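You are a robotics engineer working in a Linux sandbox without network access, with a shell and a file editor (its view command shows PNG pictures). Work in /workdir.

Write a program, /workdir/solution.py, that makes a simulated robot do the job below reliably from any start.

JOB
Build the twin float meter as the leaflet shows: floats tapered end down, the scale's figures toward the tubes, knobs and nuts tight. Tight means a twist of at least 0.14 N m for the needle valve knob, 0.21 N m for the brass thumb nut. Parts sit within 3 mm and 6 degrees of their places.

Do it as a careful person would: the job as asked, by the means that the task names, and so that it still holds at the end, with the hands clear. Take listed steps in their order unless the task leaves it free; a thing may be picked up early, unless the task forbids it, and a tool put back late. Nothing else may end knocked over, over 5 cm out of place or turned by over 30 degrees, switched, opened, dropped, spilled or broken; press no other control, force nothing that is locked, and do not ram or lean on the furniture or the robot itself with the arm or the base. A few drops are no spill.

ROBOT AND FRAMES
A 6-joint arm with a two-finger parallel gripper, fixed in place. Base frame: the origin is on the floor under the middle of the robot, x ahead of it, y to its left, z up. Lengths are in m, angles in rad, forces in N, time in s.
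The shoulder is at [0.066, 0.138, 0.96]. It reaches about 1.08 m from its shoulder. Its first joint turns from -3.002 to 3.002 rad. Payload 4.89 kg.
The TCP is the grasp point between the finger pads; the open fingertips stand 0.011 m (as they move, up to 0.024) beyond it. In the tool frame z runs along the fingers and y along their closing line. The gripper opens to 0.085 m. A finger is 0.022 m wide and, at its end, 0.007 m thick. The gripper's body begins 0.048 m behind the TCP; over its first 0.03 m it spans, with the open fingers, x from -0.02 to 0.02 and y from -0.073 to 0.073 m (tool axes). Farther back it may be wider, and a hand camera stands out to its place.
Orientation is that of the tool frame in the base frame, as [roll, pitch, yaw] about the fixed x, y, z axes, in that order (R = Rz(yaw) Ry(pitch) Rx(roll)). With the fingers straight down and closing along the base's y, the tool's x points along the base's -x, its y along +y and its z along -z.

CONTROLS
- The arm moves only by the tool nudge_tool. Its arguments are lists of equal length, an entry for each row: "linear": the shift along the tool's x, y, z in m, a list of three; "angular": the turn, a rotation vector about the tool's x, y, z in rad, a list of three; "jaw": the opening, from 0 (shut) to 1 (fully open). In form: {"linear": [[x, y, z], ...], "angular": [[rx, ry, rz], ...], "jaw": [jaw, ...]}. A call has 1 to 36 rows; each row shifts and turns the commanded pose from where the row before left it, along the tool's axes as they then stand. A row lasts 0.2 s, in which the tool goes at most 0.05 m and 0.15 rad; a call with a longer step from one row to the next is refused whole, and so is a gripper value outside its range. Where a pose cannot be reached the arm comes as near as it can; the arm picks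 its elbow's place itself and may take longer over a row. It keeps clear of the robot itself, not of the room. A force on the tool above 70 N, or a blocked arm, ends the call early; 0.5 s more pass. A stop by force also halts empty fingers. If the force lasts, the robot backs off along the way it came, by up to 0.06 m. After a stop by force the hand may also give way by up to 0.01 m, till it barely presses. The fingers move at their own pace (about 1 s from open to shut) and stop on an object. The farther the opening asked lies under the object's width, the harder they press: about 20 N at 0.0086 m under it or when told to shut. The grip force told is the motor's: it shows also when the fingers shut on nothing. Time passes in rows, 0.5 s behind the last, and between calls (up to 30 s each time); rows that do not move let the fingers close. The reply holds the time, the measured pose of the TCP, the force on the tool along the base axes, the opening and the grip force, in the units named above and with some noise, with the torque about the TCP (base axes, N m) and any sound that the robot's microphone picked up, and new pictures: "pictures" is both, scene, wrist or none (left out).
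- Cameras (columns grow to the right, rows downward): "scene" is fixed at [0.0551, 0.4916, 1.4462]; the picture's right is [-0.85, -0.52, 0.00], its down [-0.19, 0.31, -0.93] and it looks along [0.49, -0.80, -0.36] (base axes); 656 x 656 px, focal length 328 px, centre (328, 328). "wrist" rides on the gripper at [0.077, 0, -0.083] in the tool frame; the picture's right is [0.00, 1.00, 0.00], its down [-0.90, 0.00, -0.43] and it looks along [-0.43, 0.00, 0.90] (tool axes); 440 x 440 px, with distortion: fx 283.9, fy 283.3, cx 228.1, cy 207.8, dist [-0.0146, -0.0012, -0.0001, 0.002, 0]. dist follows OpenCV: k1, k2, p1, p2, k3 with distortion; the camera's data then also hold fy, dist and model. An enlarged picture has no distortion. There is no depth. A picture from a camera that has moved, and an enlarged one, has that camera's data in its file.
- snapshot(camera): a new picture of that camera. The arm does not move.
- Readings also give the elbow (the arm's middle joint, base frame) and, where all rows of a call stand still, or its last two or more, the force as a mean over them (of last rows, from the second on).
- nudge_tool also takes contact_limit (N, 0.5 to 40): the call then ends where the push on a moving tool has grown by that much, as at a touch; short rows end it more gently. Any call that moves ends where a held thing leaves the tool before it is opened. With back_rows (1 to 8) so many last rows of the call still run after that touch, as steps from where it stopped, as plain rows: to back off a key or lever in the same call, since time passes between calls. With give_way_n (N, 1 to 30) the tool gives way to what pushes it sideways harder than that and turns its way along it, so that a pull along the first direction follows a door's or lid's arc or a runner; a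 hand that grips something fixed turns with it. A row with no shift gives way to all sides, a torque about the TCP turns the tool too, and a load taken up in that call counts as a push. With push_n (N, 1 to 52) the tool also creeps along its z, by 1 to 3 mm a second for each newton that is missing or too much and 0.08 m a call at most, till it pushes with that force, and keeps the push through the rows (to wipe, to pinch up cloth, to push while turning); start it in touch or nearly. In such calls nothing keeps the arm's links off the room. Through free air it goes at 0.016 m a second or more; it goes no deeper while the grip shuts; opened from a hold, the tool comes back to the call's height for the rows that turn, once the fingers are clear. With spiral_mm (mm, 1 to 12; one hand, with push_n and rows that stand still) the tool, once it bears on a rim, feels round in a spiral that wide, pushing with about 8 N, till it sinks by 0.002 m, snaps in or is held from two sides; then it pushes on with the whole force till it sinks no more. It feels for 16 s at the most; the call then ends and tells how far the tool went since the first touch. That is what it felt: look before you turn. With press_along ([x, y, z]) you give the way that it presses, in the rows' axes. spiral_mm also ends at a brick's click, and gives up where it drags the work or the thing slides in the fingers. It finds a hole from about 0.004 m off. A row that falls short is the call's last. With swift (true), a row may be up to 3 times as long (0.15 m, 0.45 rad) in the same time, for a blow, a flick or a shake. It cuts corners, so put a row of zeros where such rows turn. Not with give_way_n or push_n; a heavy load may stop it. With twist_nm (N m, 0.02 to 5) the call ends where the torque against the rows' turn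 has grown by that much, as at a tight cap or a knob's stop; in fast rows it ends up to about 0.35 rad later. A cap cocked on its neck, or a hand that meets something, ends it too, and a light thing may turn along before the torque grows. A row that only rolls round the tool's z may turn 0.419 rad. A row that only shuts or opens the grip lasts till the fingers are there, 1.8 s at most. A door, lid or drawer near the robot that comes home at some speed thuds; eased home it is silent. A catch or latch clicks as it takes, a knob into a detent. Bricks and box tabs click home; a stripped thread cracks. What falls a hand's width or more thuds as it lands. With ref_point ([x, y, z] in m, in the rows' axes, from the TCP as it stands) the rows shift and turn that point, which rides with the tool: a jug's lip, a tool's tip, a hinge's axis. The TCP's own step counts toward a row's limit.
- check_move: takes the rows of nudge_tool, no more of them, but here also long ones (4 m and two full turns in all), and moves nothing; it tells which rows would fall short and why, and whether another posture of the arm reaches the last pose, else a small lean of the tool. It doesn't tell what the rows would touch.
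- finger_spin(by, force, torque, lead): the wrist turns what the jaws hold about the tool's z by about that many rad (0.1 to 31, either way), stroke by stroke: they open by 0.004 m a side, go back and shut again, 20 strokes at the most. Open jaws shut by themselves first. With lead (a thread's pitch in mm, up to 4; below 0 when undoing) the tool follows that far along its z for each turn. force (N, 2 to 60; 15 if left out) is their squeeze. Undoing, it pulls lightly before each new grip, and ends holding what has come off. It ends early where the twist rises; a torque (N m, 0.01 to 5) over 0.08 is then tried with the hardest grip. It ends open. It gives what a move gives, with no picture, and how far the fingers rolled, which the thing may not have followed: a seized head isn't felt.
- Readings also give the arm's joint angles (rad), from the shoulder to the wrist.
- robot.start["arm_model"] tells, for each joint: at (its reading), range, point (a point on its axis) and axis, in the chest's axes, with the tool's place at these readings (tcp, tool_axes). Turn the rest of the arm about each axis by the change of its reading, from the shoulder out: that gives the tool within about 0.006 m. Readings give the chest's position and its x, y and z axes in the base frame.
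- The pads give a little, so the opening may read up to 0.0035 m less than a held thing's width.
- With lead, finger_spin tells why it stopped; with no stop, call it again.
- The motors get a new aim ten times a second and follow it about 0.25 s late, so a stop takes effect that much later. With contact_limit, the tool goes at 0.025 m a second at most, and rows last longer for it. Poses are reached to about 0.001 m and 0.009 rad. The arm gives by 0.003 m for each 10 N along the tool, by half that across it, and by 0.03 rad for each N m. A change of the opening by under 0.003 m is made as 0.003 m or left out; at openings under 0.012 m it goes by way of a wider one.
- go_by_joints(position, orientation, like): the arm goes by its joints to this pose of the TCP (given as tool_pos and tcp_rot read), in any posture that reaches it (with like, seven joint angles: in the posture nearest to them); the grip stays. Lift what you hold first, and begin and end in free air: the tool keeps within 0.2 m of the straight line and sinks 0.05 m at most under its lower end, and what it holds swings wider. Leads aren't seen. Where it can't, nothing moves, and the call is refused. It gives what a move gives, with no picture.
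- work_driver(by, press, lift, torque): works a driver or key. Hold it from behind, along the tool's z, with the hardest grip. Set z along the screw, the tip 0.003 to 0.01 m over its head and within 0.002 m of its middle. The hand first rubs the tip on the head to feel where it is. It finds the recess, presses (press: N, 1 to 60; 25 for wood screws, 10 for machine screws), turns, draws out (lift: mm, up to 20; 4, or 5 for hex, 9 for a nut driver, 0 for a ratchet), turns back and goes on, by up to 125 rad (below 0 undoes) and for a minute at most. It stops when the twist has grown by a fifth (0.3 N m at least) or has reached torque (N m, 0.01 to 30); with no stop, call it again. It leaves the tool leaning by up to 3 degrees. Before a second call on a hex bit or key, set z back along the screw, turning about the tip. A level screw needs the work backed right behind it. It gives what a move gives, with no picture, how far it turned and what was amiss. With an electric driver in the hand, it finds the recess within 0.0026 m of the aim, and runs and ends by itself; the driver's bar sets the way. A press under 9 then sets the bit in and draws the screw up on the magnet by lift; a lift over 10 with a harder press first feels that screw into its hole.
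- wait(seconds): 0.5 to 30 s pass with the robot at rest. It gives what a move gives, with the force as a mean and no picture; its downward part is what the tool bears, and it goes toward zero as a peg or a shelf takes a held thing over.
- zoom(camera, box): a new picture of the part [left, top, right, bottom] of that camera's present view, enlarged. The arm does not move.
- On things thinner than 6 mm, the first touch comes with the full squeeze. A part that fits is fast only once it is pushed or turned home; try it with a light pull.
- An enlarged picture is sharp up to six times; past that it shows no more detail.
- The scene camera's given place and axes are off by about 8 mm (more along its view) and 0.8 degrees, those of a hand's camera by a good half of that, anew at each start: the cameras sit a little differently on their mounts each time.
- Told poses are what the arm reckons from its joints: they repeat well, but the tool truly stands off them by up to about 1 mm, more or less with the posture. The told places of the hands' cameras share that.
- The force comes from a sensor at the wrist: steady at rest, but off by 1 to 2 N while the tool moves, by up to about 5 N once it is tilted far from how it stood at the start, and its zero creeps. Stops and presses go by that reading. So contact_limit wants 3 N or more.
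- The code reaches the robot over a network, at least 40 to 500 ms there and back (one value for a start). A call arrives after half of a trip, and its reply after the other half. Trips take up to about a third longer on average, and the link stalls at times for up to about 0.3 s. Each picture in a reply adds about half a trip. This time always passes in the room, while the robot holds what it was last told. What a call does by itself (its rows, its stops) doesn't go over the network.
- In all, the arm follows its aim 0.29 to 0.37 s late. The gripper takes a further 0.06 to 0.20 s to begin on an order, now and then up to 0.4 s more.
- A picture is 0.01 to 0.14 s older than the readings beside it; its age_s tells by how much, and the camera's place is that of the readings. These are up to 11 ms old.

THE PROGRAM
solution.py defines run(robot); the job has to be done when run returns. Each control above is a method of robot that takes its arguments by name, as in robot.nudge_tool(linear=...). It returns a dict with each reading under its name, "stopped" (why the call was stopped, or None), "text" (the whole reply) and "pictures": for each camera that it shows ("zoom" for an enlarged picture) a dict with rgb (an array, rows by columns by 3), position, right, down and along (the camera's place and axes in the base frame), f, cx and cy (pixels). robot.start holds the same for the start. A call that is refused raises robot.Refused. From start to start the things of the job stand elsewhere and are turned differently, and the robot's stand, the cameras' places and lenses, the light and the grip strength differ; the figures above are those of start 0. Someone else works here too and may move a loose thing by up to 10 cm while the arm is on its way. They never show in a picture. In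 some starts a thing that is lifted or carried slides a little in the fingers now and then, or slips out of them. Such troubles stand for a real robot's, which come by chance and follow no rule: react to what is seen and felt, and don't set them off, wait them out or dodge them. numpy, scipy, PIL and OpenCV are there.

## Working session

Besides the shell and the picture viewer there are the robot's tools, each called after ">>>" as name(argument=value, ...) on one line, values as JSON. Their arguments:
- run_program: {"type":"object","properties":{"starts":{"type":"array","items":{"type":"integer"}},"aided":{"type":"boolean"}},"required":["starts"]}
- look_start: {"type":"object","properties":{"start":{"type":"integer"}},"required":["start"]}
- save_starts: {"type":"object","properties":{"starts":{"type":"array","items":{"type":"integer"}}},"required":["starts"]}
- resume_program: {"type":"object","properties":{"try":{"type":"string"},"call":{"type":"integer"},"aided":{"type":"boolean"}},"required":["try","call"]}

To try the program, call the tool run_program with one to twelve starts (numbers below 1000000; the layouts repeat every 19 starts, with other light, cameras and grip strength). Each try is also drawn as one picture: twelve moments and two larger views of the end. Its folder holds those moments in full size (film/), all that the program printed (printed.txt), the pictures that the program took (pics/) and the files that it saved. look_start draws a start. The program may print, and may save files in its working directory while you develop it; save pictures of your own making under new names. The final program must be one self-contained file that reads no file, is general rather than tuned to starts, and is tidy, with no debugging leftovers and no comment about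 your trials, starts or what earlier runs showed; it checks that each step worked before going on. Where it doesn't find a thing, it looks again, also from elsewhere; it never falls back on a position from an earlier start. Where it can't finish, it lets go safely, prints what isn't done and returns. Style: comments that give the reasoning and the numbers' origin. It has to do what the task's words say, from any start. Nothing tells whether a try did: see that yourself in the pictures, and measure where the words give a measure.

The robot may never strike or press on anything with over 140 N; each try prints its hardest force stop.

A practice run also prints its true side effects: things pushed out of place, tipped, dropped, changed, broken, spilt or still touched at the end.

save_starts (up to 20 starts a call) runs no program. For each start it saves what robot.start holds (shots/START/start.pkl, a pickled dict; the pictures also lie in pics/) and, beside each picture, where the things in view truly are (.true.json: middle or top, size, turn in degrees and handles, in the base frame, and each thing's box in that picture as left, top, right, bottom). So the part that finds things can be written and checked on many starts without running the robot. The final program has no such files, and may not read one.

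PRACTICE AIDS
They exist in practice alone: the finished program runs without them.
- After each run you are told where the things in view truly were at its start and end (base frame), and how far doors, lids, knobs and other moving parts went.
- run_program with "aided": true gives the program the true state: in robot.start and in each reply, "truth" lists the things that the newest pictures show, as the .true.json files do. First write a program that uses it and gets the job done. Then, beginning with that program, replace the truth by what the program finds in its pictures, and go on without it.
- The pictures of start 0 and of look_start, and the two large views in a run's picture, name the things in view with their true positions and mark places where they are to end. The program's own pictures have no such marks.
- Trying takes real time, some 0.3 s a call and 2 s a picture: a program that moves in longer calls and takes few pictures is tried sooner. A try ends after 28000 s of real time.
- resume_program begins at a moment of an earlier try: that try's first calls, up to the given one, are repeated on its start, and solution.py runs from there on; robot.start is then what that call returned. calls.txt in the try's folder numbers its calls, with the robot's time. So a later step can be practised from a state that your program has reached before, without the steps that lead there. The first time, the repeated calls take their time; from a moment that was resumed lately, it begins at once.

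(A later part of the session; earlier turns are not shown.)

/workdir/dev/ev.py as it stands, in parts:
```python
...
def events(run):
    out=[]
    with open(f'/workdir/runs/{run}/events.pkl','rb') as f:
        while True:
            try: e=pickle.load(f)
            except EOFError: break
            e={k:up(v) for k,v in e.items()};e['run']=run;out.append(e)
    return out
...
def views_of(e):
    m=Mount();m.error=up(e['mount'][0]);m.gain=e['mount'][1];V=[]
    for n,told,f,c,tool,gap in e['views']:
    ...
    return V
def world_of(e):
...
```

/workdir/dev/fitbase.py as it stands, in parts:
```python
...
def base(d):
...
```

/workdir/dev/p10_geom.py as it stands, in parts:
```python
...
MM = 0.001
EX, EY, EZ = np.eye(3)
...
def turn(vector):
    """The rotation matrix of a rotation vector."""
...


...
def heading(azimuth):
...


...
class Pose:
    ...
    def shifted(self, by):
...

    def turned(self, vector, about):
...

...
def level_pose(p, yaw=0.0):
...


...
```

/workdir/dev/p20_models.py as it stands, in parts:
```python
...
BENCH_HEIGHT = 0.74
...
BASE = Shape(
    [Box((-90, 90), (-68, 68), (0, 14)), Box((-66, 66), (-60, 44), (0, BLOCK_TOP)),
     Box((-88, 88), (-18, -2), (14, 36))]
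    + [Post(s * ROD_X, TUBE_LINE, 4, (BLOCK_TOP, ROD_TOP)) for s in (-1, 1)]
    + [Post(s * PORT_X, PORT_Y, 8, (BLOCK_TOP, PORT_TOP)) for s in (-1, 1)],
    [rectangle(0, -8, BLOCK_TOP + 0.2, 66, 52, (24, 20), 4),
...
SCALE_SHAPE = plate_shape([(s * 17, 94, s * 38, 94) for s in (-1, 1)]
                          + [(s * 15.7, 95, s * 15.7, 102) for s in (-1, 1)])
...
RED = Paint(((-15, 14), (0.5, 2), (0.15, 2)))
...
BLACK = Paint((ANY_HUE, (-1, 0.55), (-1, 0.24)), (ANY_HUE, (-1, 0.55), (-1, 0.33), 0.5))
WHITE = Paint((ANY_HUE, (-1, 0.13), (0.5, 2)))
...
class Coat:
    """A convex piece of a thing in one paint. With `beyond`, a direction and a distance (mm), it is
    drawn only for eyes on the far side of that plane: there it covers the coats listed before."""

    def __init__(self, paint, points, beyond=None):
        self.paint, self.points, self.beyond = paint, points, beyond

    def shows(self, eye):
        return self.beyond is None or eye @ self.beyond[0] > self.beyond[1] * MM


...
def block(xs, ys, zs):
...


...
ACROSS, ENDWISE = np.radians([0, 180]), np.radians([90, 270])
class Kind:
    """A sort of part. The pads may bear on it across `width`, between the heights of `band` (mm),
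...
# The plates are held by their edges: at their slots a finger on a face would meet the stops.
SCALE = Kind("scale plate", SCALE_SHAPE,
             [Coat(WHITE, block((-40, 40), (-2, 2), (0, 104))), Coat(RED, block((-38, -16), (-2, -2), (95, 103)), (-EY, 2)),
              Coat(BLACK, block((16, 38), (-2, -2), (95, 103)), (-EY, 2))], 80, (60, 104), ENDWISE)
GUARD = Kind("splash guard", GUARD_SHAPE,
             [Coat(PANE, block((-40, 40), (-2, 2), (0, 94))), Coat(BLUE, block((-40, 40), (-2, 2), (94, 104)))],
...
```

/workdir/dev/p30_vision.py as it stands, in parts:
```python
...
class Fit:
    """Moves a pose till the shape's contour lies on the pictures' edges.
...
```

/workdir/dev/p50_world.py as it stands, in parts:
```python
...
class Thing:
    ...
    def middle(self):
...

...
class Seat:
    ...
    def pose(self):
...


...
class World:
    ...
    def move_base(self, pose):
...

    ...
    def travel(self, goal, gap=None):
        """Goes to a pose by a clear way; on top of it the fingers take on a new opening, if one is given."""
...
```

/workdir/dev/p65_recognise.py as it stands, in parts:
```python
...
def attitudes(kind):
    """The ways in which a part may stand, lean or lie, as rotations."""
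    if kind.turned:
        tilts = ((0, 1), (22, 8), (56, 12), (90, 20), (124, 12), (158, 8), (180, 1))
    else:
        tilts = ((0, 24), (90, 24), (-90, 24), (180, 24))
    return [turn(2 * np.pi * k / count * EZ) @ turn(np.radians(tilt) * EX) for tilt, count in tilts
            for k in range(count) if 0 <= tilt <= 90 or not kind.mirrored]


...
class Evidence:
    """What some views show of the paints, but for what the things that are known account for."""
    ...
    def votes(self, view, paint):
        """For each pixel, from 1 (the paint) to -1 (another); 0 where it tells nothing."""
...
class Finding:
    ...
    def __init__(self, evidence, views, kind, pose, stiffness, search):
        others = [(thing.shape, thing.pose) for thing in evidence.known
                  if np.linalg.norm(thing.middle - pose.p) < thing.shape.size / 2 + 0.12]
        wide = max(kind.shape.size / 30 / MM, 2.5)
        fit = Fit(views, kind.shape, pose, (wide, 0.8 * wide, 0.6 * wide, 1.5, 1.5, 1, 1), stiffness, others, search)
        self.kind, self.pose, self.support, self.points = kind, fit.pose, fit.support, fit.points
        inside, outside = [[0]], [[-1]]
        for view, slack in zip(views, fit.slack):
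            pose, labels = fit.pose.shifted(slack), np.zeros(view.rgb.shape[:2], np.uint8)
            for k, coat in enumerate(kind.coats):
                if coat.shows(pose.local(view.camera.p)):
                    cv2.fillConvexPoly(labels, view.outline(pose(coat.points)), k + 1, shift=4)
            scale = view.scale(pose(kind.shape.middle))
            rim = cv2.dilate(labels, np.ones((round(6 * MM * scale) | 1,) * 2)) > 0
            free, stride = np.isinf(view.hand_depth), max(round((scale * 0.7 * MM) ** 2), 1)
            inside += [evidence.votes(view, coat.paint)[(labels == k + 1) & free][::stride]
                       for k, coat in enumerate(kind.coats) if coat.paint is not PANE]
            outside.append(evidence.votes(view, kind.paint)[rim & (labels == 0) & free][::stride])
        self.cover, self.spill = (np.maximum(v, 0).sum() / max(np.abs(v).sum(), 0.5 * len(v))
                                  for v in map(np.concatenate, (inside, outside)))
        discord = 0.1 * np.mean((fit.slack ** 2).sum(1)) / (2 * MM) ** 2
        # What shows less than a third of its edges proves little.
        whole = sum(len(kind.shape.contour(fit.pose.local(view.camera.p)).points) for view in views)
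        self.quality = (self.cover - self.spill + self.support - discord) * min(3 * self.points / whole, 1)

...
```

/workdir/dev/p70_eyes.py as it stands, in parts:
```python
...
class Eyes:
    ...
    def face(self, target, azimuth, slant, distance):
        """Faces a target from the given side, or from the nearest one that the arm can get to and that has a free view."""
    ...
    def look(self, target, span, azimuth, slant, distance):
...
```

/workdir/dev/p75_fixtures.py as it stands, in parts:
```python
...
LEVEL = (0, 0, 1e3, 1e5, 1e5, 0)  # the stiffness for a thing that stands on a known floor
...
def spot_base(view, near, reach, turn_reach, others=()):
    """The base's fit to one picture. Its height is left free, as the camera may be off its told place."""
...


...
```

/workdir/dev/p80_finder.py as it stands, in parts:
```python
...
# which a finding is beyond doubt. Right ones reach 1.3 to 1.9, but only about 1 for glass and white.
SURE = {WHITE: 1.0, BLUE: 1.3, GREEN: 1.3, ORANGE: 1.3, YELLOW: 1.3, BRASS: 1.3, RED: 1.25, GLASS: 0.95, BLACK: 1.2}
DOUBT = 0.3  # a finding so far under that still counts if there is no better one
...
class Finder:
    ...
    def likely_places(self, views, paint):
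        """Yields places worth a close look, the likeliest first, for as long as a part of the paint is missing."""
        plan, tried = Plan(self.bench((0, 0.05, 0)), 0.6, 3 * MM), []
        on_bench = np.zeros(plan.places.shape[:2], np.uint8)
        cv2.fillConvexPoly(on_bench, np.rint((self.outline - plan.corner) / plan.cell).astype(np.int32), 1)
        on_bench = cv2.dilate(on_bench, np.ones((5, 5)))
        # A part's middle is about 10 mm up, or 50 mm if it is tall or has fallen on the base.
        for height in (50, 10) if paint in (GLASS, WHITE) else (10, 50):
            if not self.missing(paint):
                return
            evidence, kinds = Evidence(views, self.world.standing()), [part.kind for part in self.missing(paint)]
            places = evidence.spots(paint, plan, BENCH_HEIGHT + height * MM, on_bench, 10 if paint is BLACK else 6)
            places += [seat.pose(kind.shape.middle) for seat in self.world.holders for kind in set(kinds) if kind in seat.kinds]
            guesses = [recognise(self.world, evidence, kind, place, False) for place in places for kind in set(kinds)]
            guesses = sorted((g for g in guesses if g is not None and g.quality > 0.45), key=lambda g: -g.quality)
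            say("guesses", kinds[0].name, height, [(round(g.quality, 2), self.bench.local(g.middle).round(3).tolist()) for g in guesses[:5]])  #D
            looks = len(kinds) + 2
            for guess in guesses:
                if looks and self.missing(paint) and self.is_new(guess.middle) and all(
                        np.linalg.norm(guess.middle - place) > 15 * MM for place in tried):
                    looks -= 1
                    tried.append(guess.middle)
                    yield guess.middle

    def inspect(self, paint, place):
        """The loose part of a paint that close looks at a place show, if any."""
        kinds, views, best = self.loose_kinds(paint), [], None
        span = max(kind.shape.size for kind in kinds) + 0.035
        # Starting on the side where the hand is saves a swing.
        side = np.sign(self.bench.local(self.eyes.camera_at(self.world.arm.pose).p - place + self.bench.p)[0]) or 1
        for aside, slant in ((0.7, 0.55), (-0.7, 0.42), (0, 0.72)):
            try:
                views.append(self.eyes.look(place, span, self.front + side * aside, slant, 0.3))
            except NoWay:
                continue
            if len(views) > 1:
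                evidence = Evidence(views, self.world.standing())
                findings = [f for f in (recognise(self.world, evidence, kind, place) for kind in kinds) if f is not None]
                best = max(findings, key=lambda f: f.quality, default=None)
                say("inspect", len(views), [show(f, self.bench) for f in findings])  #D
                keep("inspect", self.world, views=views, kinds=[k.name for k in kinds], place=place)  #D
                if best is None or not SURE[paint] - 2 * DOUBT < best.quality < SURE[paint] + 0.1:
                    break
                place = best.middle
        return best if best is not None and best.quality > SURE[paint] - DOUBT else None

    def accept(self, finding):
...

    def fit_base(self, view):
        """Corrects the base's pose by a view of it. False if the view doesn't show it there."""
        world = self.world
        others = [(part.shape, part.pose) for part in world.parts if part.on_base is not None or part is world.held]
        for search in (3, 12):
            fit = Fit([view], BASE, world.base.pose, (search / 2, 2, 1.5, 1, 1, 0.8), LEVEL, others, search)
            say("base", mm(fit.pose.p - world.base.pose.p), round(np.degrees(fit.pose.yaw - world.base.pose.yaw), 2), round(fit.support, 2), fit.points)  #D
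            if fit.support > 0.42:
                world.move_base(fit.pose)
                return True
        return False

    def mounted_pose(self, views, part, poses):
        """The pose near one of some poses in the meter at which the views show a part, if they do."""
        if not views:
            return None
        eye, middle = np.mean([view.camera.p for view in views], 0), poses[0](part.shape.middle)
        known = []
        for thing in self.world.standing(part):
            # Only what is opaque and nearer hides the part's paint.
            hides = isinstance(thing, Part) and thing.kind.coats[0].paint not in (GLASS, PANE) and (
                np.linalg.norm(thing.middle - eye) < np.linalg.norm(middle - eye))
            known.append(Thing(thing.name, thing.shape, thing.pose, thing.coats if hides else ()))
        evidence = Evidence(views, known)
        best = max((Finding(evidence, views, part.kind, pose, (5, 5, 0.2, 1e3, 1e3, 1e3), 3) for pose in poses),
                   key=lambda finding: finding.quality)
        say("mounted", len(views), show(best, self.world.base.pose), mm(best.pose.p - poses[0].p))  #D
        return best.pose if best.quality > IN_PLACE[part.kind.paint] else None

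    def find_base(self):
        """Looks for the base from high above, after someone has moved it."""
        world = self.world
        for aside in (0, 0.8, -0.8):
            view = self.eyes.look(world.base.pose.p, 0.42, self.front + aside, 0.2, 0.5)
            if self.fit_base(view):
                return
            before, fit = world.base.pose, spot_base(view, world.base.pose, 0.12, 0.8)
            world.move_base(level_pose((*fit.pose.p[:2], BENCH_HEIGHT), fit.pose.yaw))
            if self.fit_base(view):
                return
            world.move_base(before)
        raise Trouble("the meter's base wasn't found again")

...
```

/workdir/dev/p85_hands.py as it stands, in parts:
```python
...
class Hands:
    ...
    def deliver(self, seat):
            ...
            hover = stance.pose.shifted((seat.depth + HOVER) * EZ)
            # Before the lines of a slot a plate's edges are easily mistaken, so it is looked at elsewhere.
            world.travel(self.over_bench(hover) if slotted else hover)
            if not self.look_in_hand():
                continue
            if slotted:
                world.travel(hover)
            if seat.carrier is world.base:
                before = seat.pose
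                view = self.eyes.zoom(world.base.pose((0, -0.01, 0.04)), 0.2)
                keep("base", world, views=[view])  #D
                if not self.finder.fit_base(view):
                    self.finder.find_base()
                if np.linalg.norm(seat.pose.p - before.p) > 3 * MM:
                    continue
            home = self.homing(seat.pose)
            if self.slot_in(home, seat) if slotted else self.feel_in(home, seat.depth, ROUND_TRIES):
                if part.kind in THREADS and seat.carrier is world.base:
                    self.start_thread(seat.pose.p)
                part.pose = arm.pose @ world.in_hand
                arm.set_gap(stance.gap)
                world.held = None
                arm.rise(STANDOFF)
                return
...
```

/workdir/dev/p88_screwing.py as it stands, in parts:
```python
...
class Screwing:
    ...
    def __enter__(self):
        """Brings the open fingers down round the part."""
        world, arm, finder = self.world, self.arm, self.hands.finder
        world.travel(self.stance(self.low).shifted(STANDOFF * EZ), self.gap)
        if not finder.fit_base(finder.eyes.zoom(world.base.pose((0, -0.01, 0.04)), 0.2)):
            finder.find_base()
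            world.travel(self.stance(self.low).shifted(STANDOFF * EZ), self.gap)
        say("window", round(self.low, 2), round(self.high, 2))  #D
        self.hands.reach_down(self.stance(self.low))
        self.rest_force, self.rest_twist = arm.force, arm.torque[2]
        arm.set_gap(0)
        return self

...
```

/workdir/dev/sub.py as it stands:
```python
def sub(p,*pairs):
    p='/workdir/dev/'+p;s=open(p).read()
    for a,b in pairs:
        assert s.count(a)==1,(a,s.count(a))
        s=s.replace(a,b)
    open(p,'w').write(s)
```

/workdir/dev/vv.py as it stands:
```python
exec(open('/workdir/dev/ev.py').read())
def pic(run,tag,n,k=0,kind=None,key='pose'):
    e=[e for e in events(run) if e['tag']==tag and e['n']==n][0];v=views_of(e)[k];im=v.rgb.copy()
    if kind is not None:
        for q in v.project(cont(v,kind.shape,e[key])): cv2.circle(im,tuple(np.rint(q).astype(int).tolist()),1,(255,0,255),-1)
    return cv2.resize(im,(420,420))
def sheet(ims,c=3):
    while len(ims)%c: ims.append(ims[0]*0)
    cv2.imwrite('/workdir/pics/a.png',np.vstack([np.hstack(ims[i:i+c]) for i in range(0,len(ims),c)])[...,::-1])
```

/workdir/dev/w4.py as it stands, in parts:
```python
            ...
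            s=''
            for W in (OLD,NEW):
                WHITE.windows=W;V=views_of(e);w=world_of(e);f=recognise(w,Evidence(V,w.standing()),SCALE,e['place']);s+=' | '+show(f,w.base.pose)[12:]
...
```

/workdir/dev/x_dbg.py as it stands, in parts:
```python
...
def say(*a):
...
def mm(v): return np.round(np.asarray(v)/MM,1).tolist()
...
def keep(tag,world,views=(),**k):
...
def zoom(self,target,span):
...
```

View /workdir/pics/a.png

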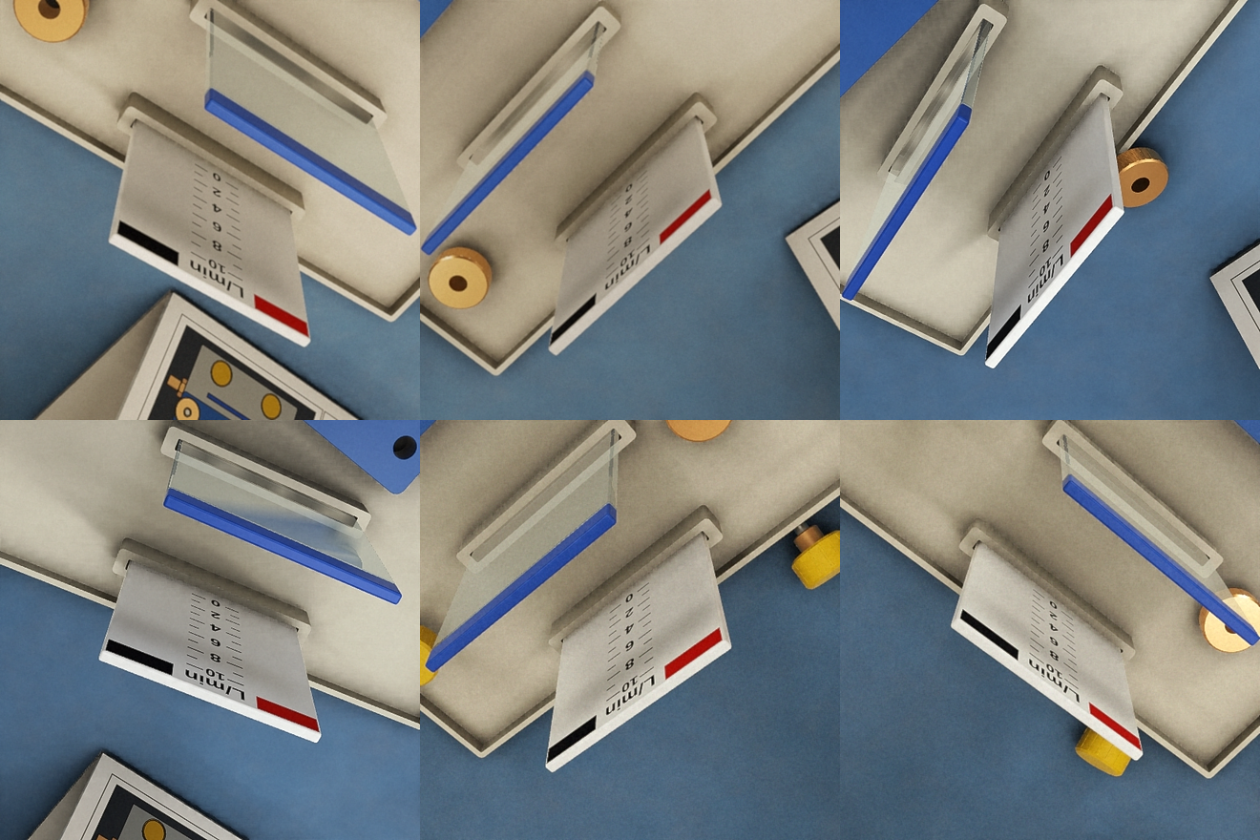

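```bash
cd /workdir; cat > /tmp/e.py <<'E'
exec(open('/workdir/dev/sub.py').read())
sub('p20_models.py',
("""    drawn only for eyes on the far side of that plane: there it covers the coats listed before.\"\"\"

    def __init__(self, paint, points, beyond=None):
        self.paint, self.points, self.beyond = paint, points, beyond
""","""    drawn only for eyes on the far side of that plane: there it covers the coats listed before.
    Each of its pixels counts `weight` times.\"\"\"

    def __init__(self, paint, points, beyond=None, weight=1):
        self.paint, self.points, self.beyond, self.weight = paint, points, beyond, weight
"""),
("""SCALE = Kind("scale plate", SCALE_SHAPE,
             [Coat(WHITE, block((-40, 40), (-2, 2), (0, 104))), Coat(RED, block((-38, -16), (-2, -2), (95, 103)), (-EY, 2)),
              Coat(BLACK, block((16, 38), (-2, -2), (95, 103)), (-EY, 2))], 80, (60, 104), ENDWISE)
""","""# In warm light the upright scale is as beige as the tray, so its two small marks count more than all its white.
SCALE = Kind("scale plate", SCALE_SHAPE,
             [Coat(WHITE, block((-40, 40), (-2, 2), (0, 104))),
              Coat(RED, block((-38, -16), (-2, -2), (95, 103)), (-EY, 2), 35),
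              Coat(BLACK, block((16, 38), (-2, -2), (95, 103)), (-EY, 2), 35)], 80, (60, 104), ENDWISE)
"""))
sub('p65_recognise.py',
("""evidence.votes(view, coat.paint)[(labels == k + 1) & free][::stride]
""","""evidence.votes(view, coat.paint)[(labels == k + 1) & free][::stride].repeat(coat.weight)
"""),
("""    if kind.turned:
        tilts = ((0, 1), (22, 8), (56, 12), (90, 20), (124, 12), (158, 8), (180, 1))
    else:
        tilts = ((0, 24), (90, 24), (-90, 24), (180, 24))
    return [turn(2 * np.pi * k / count * EZ) @ turn(np.radians(tilt) * EX) for tilt, count in tilts
            for k in range(count) if 0 <= tilt <= 90 or not kind.mirrored]
""","""    # Each entry has a turn about y, then a tilt about x (degrees), and how many headings are tried.
    if kind.turned:
        ways = [(0, 0, 1), (0, 22, 8), (0, 56, 12), (0, 90, 20), (0, 124, 12), (0, 158, 8), (0, 180, 1)]
    else:
        ways = [(0, tilt, 24) for tilt in (0, 90, -90, 180)]
        ways += [(spin, tilt, 16) for tilt in (-70, -45, -20, 20, 45, 70) for spin in range(0, 360, 45)] * kind.plate
        ways += [(spin, tilt, 16) for tilt in (0, 45, 90) for spin in (20, 45, 70, 90)] * kind.mirrored
    return [turn(2 * np.pi * k / count * EZ) @ turn(np.radians(tilt) * EX) @ turn(np.radians(spin) * EY)
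            for spin, tilt, count in ways for k in range(count) if 0 <= tilt <= 90 or not kind.mirrored]
"""))
E
python3 /tmp/e.py; sed -i 's/for W in (OLD,NEW)/for W in (OLD,)/; s/if e\[.tag.\] in(.check.,.examine.) and e\[.part.\]==.scale plate.:/if e["tag"] in("check","examine") and e["part"]=="scale plate" and any(t[0]=="scale plate" for t in e["things"]):/' dev/w4.py; time (OMP_NUM_THREADS=1 python3 dev/w4.py 017_start6 017_start0 017_start1 017_start3 017_start5 017_start9 > /tmp/o1 2>&1 & OMP_NUM_THREADS=1 python3 dev/w4.py 017_start8 014_start10 014_start2 014_start3 014_start4 014_start7 > /tmp/o2 2>&1; wait); cat /tmp/o1 /tmp/o2 | cut -c1-170
```

```text
017_start6
  insp 58  | q1.12 c0.62 s0.00 e0.51 n169 at [245.0, 88.0, 57.0] tilt 0
  insp 70  | q0.64 c0.00 s0.00 e0.64 n169 at [250.0, 33.0, 56.0] tilt 0
017_start0
  insp 46  | q1.42 c0.86 s0.00 e0.56 n169 at [239.0, 86.0, 56.0] tilt 0
   check 442  | q0.94 c0.63 s0.15 e0.46  neg q0.22 c0.04 s0.15 e0.33 
017_start1
  insp 46  | q1.38 c0.83 s0.00 e0.55 n169 at [261.0, 63.0, 57.0] tilt 0
   check 481  | q0.67 c0.32 s0.16 e0.50  neg q0.04 c0.05 s0.19 e0.18 
017_start3
  insp 46  | q1.34 c0.79 s0.00 e0.55 n169 at [253.0, 57.0, 56.0] tilt 0
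  insp 486  | q1.22 c0.82 s0.10 e0.49 n53 at [298.0, 23.0, 64.0] tilt 54
017_start5
  insp 46  | q1.33 c0.77 s0.00 e0.55 n169 at [254.0, 49.0, 56.0] tilt 0
   check 434  | q0.24 c0.00 s0.08 e0.32  neg q0.13 c0.00 s0.04 e0.17 
   examine 440  | q0.20 c0.17 s0.08 e0.16  neg q0.12 c0.00 s0.05 e0.17 
  insp 451  | q0.00 c0.00 s0.00 e0.00 n1 at [-61.0, -96.0, 52.0] tilt 180
017_start9
  insp 46  | q1.43 c0.77 s0.00 e0.67 n169 at [263.0, 31.0, 56.0] tilt 0
   check 411  | q0.81 c0.28 s0.13 e0.65  neg q-0.07 c0.13 s0.37 e0.18
017_start8
  insp 46  | q1.35 c0.78 s0.00 e0.57 n169 at [270.0, 46.0, 57.0] tilt 0
  insp 52  | q0.62 c0.01 s0.00 e0.61 n159 at [286.0, -8.0, 56.0] tilt 0
014_start10
  insp 46  | q1.35 c0.82 s0.00 e0.54 n169 at [272.0, 71.0, 56.0] tilt 0
   check 474  | q1.08 c0.68 s0.05 e0.45  neg q0.05 c0.10 s0.29 e0.24 
   examine 480  | q0.82 c0.56 s0.10 e0.51  neg q0.05 c0.10 s0.30 e0.24 
014_start2
  insp 46  | q1.46 c0.85 s0.00 e0.61 n169 at [245.0, 55.0, 56.0] tilt 0
   check 475  | q0.91 c0.51 s0.02 e0.42  neg q-0.07 c0.11 s0.30 e0.13
   examine 481  | q0.90 c0.69 s0.21 e0.57  neg q0.01 c0.11 s0.30 e0.20 
014_start3
  insp 50  | q1.37 c0.81 s0.00 e0.56 n169 at [252.0, 57.0, 56.0] tilt 0
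   check 597  | q1.08 c0.69 s0.08 e0.47  neg q0.34 c0.00 s0.03 e0.36 
   examine 603  | q0.78 c0.55 s0.14 e0.50  neg q0.36 c0.00 s0.02 e0.38 
  insp 614  | q0.36 c0.17 s0.00 e0.20 n74 at [-12.0, 143.0, 52.0] tilt 180
014_start4
  insp 46  | q1.45 c0.84 s0.00 e0.61 n169 at [277.0, 16.0, 57.0] tilt 0
  insp 525  | q1.45 c0.83 s0.00 e0.62 n169 at [280.0, 15.0, 56.0] tilt 0
  insp 550  | q1.43 c0.83 s0.00 e0.61 n169 at [280.0, 15.0, 56.0] tilt 0
  insp 579  | q1.45 c0.83 s0.00 e0.62 n169 at [280.0, 15.0, 56.0] tilt 0
  insp 604  | q1.43 c0.83 s0.00 e0.60 n169 at [281.0, 15.0, 57.0] tilt 0
  insp 629  | q1.48 c0.83 s0.00 e0.65 n169 at [280.0, 15.0, 56.0] tilt 0
  insp 654  | q1.47 c0.83 s0.00 e0.64 n169 at [280.0, 15.0, 56.0] tilt 0
  insp 679  | q1.46 c0.84 s0.00 e0.62 n169 at [281.0, 15.0, 56.0] tilt 0
  insp 708  | q1.44 c0.82 s0.00 e0.62 n169 at [280.0, 15.0, 56.0] tilt 0
  insp 733  | q1.44 c0.84 s0.00 e0.60 n169 at [280.0, 15.0, 57.0] tilt 0
  insp 758  | q1.44 c0.82 s0.00 e0.63 n169 at [280.0, 15.0, 56.0] tilt 0
  insp 787  | q1.47 c0.83 s0.00 e0.63 n169 at [280.0, 14.0, 56.0] tilt 0
014_start7
  insp 46  | q1.42 c0.77 s0.00 e0.65 n169 at [252.0, 53.0, 56.0] tilt 0
   check 475  | q1.16 c0.62 s0.06 e0.59  neg q0.06 c0.11 s0.28 e0.24 
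   examine 481  | q0.74 c0.58 s0.13 e0.44  neg q0.05 c0.11 s0.29 e0.23 
real	1m2.994s
user	1m26.844s
sys	0m0.724s
```

```bash
cd /workdir; cat > /tmp/a.py <<'E'
exec(open('/workdir/dev/vv.py').read())
ims=[pic('017_start5','check',434,0,SCALE),pic('017_start5','examine',440,0,SCALE),pic('017_start5','examine',440,1,SCALE),pic('017_start1','check',481,0,SCALE)]
e=[e for e in events('017_start5') if e['tag']=='inhand' and e['part']=='scale plate'][0];ims.append(pic('017_start5','inhand',e['n'],0,SCALE,'fit'))
e=[e for e in events('017_start5') if e['tag']=='base'][-1];ims.append(pic('017_start5','base',e['n'],0))
sheet(ims)
E
OMP_NUM_THREADS=1 python3 /tmp/a.py;  grep -v "  lower" runs/017_start5/log.txt | awk '/===== scale/{f=1} f' | cut -c1-150 | grep "base\|end scale\|end wide sight\|inhand"
```

```text
  1316  422 inhand 0.76 87 [0.77, 0.35, 0.3, 0.2, 0.36] True [0.7, -0.1, 0.1] [ 0.1  0.3 -0.3] gap 80.0
  1327  425 base [-0.1, -0.2, 0.0] -0.02 0.65 144
  1348  436 base [-0.3, 0.1, 0.0] 0.1 0.44 191
  1362  443 base [0.1, 0.3, 0.0] 0.03 0.42 196
  1582  584 end wide sight tube [-20.2, 8.8, 90.0] [0.78, 0.88] 0
  1582  584 end scale plate [1.1, 32.8, 76.0] [0.764, 0.868] 3
  1582  584 end float meter base [0.3, 1.0, 92.0] [0.74, 0.924] 0
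```

View /workdir/pics/a.png

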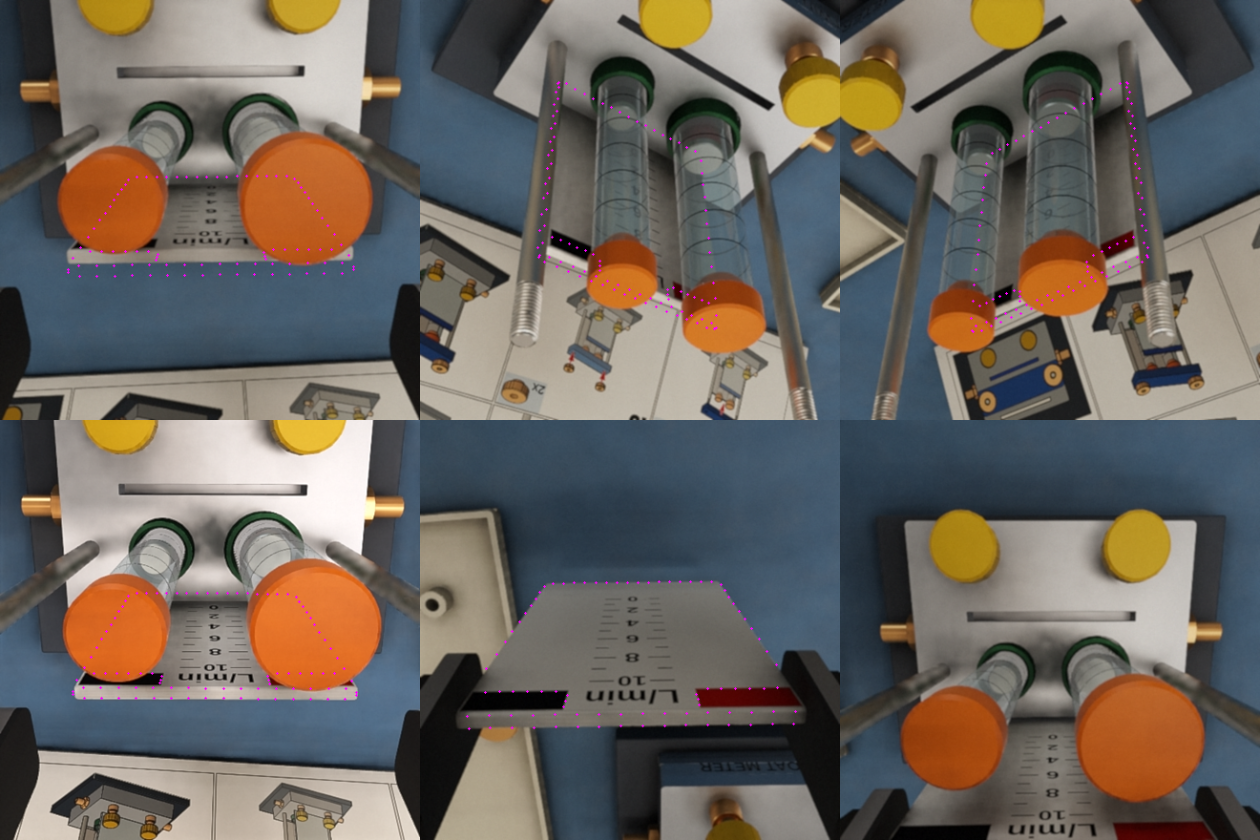

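```bash
cd /workdir; cat > /tmp/e.py <<'E'
exec(open('/workdir/dev/sub.py').read())
sub('p80_finder.py',
("""        evidence = Evidence(views, known)
""","""        evidence = Evidence(views, known)
        if part.kind.plate:
            # The slot's play lets it lean by 2.5 degrees.
            poses = [pose.turned(lean * pose.R[:, 0], pose((0, 0, 8 * MM))) for pose in poses for lean in (0, 0.044, -0.044)]
"""))
E
python3 /tmp/e.py; OMP_NUM_THREADS=1 python3 dev/w4.py 017_start5 014_start3 | grep -v insp & cat > /tmp/a.py <<'E'
exec(open('/workdir/dev/vv.py').read())
rng=np.random.default_rng(0)
for run in ('017_start5','017_start0','017_start9'):
    R=[];W=[]
    for e in events(run):
        if e['tag']!='base': continue
        w=world_of(e);v=views_of(e)[0];others=[(p.shape,p.pose) for p in w.parts if p.on_base is not None or p is w.held]
        f=lambda P,s:Fit([v],BASE,P,(s/2,2,1.5,1,1,0.8),LEVEL,others,s).support
        R.append(f(w.base.pose,3))
        for k in range(3):
            P=w.base.pose.shifted(rng.uniform(0.006,0.06)*heading(rng.uniform(0,7)));W.append(f(P,3))
    print(run,np.round(R,2),np.round(sorted(W)[::-1][:8],2))
E
OMP_NUM_THREADS=1 python3 /tmp/a.py; wait; grep -h " base \[" runs/017_start*/log.txt runs/014_start*/log.txt | awk '{print $(NF-1)}' | sort -n | head -20 | tr '\n' ' '
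```

```text
017_start5 [0.48 0.65 0.63 0.7  0.74 0.76 0.66 0.63 0.67 0.64 0.65] [0.36 0.31 0.26 0.18 0.17 0.16 0.14 0.14]
017_start0 [0.65 0.79 0.93 0.91 0.8  0.82 0.75 0.75 0.72 0.79 0.71 0.9  0.96 0.89
 0.85] [0.39 0.38 0.37 0.35 0.34 0.32 0.27 0.25]
017_start9 [0.5  0.65 0.69 0.6  0.72 0.72 0.69 0.74 0.7  0.75 0.73 0.72 0.88 0.7
 0.77] [0.34 0.31 0.28 0.27 0.27 0.26 0.2  0.18]
017_start5
   check 434  | q0.40 c0.03 s0.04 e0.42  neg q0.20 c0.00 s0.02 e0.22 
   examine 440  | q0.67 c0.48 s0.08 e0.44  neg q0.23 c0.00 s0.02 e0.25 
014_start3
   check 597  | q1.08 c0.69 s0.08 e0.47  neg q0.34 c0.00 s0.03 e0.36 
   examine 603  | q0.78 c0.55 s0.14 e0.50  neg q0.36 c0.00 s0.02 e0.38 
0 0 0 0 0 0 0 0 0 0 0 0 0.12 0.18 0.36 0.36 0.42 0.43 0.43 0.43 
```

```bash
cd /workdir; cat > /tmp/e.py <<'E'
exec(open('/workdir/dev/sub.py').read())
sub('p80_finder.py',
('''    def fit_base(self, view):
        """Corrects the base's pose by a view of it. False if the view doesn't show it there."""
        world = self.world
        others = [(part.shape, part.pose) for part in world.parts if part.on_base is not None or part is world.held]
        for search in (3, 12):
            fit = Fit([view], BASE, world.base.pose, (search / 2, 2, 1.5, 1, 1, 0.8), LEVEL, others, search)
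            say("base", mm(fit.pose.p - world.base.pose.p), round(np.degrees(fit.pose.yaw - world.base.pose.yaw), 2), round(fit.support, 2), fit.points)  #D
            if fit.support > 0.42:
                world.move_base(fit.pose)
                return True
        return False
''','''    def check_base(self):
        """Corrects the base's pose by a picture from where the hand is. False if that doesn't show it there."""
        world = self.world
        view = self.eyes.zoom(world.base.pose((0, -0.01, 0.04)), 0.2)
        keep("base", world, views=[view])  #D
        others = [(part.shape, part.pose) for part in world.parts if part.on_base is not None or part is world.held]
        # A right fit finds 0.5 to 0.9 of the edges; one that is off along a side still finds up to 0.4.
        for search, enough in ((3, 0.5), (12, 0.42)):
            fit = Fit([view], BASE, world.base.pose, (search / 2, 2, 1.5, 1, 1, 0.8), LEVEL, others, search)
            say("base", mm(fit.pose.p - world.base.pose.p), round(np.degrees(fit.pose.yaw - world.base.pose.yaw), 2), round(fit.support, 2), fit.points)  #D
            if fit.support > enough:
                world.move_base(fit.pose)
                return True
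        return False
'''),
('''        """Looks for the base from high above, after someone has moved it."""
        world = self.world
        for aside in (0, 0.8, -0.8):
            view = self.eyes.look(world.base.pose.p, 0.42, self.front + aside, 0.2, 0.5)
            if self.fit_base(view):
                return
            before, fit = world.base.pose, spot_base(view, world.base.pose, 0.12, 0.8)
            world.move_base(level_pose((*fit.pose.p[:2], BENCH_HEIGHT), fit.pose.yaw))
            if self.fit_base(view):
                return
''','''        """Looks for the base from high above: someone may have moved it."""
        world = self.world
        for aside in (0, 0.8, -0.8):
            self.eyes.face(world.base.pose.p, self.front + aside, 0.2, 0.46)
            if self.check_base():
                return
            before, fit = world.base.pose, spot_base(self.eyes.zoom(world.base.pose.p, 0.42), world.base.pose, 0.12, 0.8)
            world.move_base(level_pose((*fit.pose.p[:2], BENCH_HEIGHT), fit.pose.yaw))
            if self.check_base():
                return
'''),
("""            guesses = sorted((g for g in guesses if g is not None and g.quality > 0.45), key=lambda g: -g.quality)
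""","""            guesses = sorted((g for g in guesses if self.is_credible(g, 0.45)), key=lambda g: -g.quality)
"""),
("""        return best if best is not None and best.quality > SURE[paint] - DOUBT else None
""","""        # Colour without edges is only a patch of the same paint.
        return best if self.is_credible(best, SURE[paint] - DOUBT) and best.support > 0.22 else None

    def is_credible(self, finding, quality):
        return finding is not None and finding.quality > quality and cv2.pointPolygonTest(
            self.outline, tuple(finding.middle[:2]), True) > -5 * MM
"""),
("GLASS: 0.95, BLACK: 1.2}","GLASS: 0.95, BLACK: 1.12}"))
sub('p85_hands.py',
("""                before = seat.pose
                view = self.eyes.zoom(world.base.pose((0, -0.01, 0.04)), 0.2)
                keep("base", world, views=[view])  #D
                if not self.finder.fit_base(view):
                    self.finder.find_base()
                if np.linalg.norm(seat.pose.p - before.p) > 3 * MM:
                    continue
""","""                before, seen = seat.pose, self.finder.check_base()
                if not seen:
                    self.finder.find_base()
                if np.linalg.norm(seat.pose.p - before.p) > 3 * MM:
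                    continue
                if not seen:
                    world.travel(hover)
"""))
sub('p88_screwing.py',
("        if not finder.fit_base(finder.eyes.zoom(world.base.pose((0, -0.01, 0.04)), 0.2)):\n","        if not finder.check_base():\n"))
E
python3 /tmp/e.py; grep -n "fit_base" dev/p*.py; cat dev/p75_fixtures.py; grep -h "inspect" runs/017_start*/log.txt | grep -o "'[a-z ]* q[0-9.]* c[0-9.]* s[0-9.]* e[0-9.]*" | awk '{q=substr($(NF-3),2)+0; e=substr($NF,2)+0; if(q>0.65 && e<0.36) print}' | sort | uniq | head -40
```

```text
# ------------------------------------------------------ the bench's fixtures

def bench_blue(rgb):
    red, green, blue = np.moveaxis(rgb + 1.0, -1, 0)
    return (blue > 1.3 * red) & (green > 1.15 * red) & (blue > 40)


def lightness(view, dark):
    """From 0 for pixels that are coloured or darker than a share of white, to 1 for white ones."""
    least = view.rgb.min(2)
    return np.clip((least / np.percentile(least, 95) - dark) / (0.85 - dark), 0, 1)


def bench_outline(views):
    """The corners of the blue bench top, as far as the views show it."""
    plan = Plan((0, 0), 1.3, 5 * MM)
    blue = np.max([plan.draw(view, bench_blue(view.rgb), BENCH_HEIGHT) for view in views], 0) > 0.5
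    count, labels, stats, _ = cv2.connectedComponentsWithStats(blue.astype(np.uint8))
    if count < 2:
        raise Trouble("the bench isn't in the pictures")
    return cv2.convexHull(plan.places[labels == 1 + stats[1:, cv2.CC_STAT_AREA].argmax()].astype(np.float32))


def find_bench(picture):
    """The bench's frame from the scene camera: in its middle, with y away from the robot."""
    middle, (wide, deep), degrees = cv2.minAreaRect(bench_outline([View(picture, Mount())]))
    back = np.radians(degrees + 90 * (wide > deep))
    back += np.pi * (heading(back)[:2] @ middle < 0)
    return level_pose((*middle, BENCH_HEIGHT), back - np.pi / 2)


# Seen from above: the base is a light block with two dark slots on a dark plate, a tray a light
# square on the dark bench, and the leaflet's foot a light bar with the bench before it.
BASE_PATTERN = [(-80, 80, -68, 58, -1), (-66, 66, -60, 44, 1)] + [
    (-40, 40, y - 2.5, y + 2.5, -3) for y in (FRONT_SLOT, BACK_SLOT)]
TRAY_PATTERN = [(-145, 145, -150, 150, -1), (-125, 125, -130, 130, 1), (-105, 105, -110, 110, 0)]
LEAFLET_PATTERN = [(-235, 235, -20, 25, -1), (-210, 210, 0, 25, 1)]
LEVEL = (0, 0, 1e3, 1e5, 1e5, 0)  # the stiffness for a thing that stands on a known floor


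def match_pattern(view, light, pattern, height, near, reach, turn_reach):
    """The pose within reach (m, rad) of another at which a pattern fits a picture best."""
    size = np.abs([r[:4] for r in pattern]).max() * MM
    plan = Plan(near.p, reach + 1.2 * size, (reach + size) / 100)
    yaws = near.yaw + np.arange(-turn_reach, turn_reach + 0.01, plan.cell / size)
    _, x, y, yaw = plan.find(plan.draw(view, light, BENCH_HEIGHT + height * MM, 0.3), pattern, yaws)
    return level_pose((x, y, BENCH_HEIGHT), yaw)


def spot_base(view, near, reach, turn_reach, others=()):
    """The base's fit to one picture. Its height is left free, as the camera may be off its told place."""
    pose = match_pattern(view, lightness(view, 0), BASE_PATTERN, BLOCK_TOP, near, reach, turn_reach)
    rough = Fit([view], BASE, pose, (5, 4, 4, 3, 3, 2), (0, 0, 0.2, 100, 100, 0), others)
    return Fit([view], BASE, rough.pose, (2, 2, 1.5, 1.5, 1, 1, 1), others=others)


def calibrate(mount, fits):
    """Finds the camera's error on its mount that makes all fits of the base agree; gives the base's pose."""
    seen = []
    for fit in fits:
        points = seen_contour(fit.views[0], BASE, fit.pose).points
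        seen.append((fit.views[0], fit.pose.local(points), fit.views[0].project(points)))

    def misses(x):
        mount.error = Pose(x[:3], turn(x[3:6]))
        base = level_pose((x[6], x[7], BENCH_HEIGHT), x[8])
        return np.concatenate([(view.project(base(points)) - pixels).ravel() for view, points, pixels in seen])

    best = least_squares(misses, np.r_[np.zeros(6), fits[0].pose.p[:2], fits[0].pose.yaw], x_scale=0.01).x
    misses(best)
    return level_pose((best[6], best[7], BENCH_HEIGHT), best[8])


def spot_leaflet(view, base):
    return match_pattern(view, lightness(view, 0.5), LEAFLET_PATTERN, 0, base @ Pose((0, 0.15, 0)), 0.15, 0.3)


def spot_trays(overview, views, base):
    """The trays to both sides of the base; their holders tell which is which."""
    fits = []
    for side in (-1, 1):
        pose = match_pattern(overview, lightness(overview, 0.3), TRAY_PATTERN, TRAY_RIM,
                             base @ Pose((side * 0.27, -0.05, 0)), 0.1, 0.6)
        near = [view for view in views if view.shows(pose(box_corners(TUBE_TRAY))).any()]
        fits.append([Fit(near, shape, pose, (8, 6, 4, 3, 2, 1.5, 1.5), LEVEL) for shape in (TUBE_TRAY, FRAME_TRAY)])
    (left_tube, left_frame), (right_tube, right_frame) = fits
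    return max((left_tube, right_frame), (right_tube, left_frame), key=lambda pair: pair[0].support + pair[1].support)


def tray_colour(view, trays):
    """The median colour of the trays' floors: parts cover only a small share of them."""
    floor = np.array(list(itertools.product(range(-110, 111, 10), range(-110, 111, 10), [TRAY_FLOOR]))) * MM
    return np.median(view.sample(view.rgb, np.array([view.project(tray.pose(floor)) for tray in trays])), (0, 1))
'narrow float q0.66 c0.74 s0.11 e0.02
'narrow float q0.71 c0.74 s0.06 e0.03
'narrow float q0.71 c0.75 s0.06 e0.02
'narrow float q0.73 c0.75 s0.24 e0.21
'narrow float q0.73 c0.89 s0.27 e0.11
'narrow float q0.76 c0.84 s0.21 e0.13
'narrow float q0.77 c0.75 s0.01 e0.03
'narrow float q0.80 c0.77 s0.29 e0.33
'narrow float q0.82 c0.80 s0.00 e0.03
'narrow float q0.83 c0.81 s0.00 e0.03
'narrow float q0.84 c0.81 s0.00 e0.02
'narrow float q0.84 c0.84 s0.00 e0.00
'narrow float q0.86 c0.86 s0.00 e0.00
'narrow float q0.87 c0.80 s0.27 e0.35
'narrow float q0.88 c0.85 s0.00 e0.03
'narrow float q0.92 c0.94 s0.17 e0.15
'narrow float stop q0.70 c0.98 s0.48 e0.21
'narrow float stop q0.71 c0.98 s0.50 e0.24
'narrow float stop q0.72 c0.98 s0.49 e0.24
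'narrow float stop q0.73 c0.97 s0.48 e0.24
'narrow float stop q0.75 c0.99 s0.49 e0.25
'narrow float stop q0.76 c0.98 s0.43 e0.21
'narrow float stop q0.77 c0.99 s0.48 e0.26
'narrow sight tube q0.71 c0.95 s0.33 e0.11
'narrow sight tube q0.71 c0.97 s0.45 e0.24
'narrow sight tube q0.73 c0.94 s0.40 e0.22
'narrow sight tube q0.82 c0.91 s0.22 e0.19
'narrow sight tube q1.06 c0.84 s0.01 e0.25
'narrow tube bush q0.85 c0.99 s0.48 e0.34
'narrow tube bush q0.87 c0.99 s0.40 e0.31
'narrow tube bush q0.88 c0.99 s0.42 e0.32
'narrow tube bush q0.90 c0.99 s0.39 e0.31
'narrow tube bush q0.98 c0.98 s0.31 e0.32
'scale plate q0.66 c0.89 s0.55 e0.32
'splash guard q0.82 c0.99 s0.34 e0.17
'splash guard q0.86 c0.93 s0.24 e0.18
'splash guard q0.88 c0.97 s0.26 e0.18
'splash guard q0.95 c0.92 s0.18 e0.21
'splash guard q0.95 c0.97 s0.28 e0.27
'splash guard q1.12 c0.96 s0.19 e0.35
```

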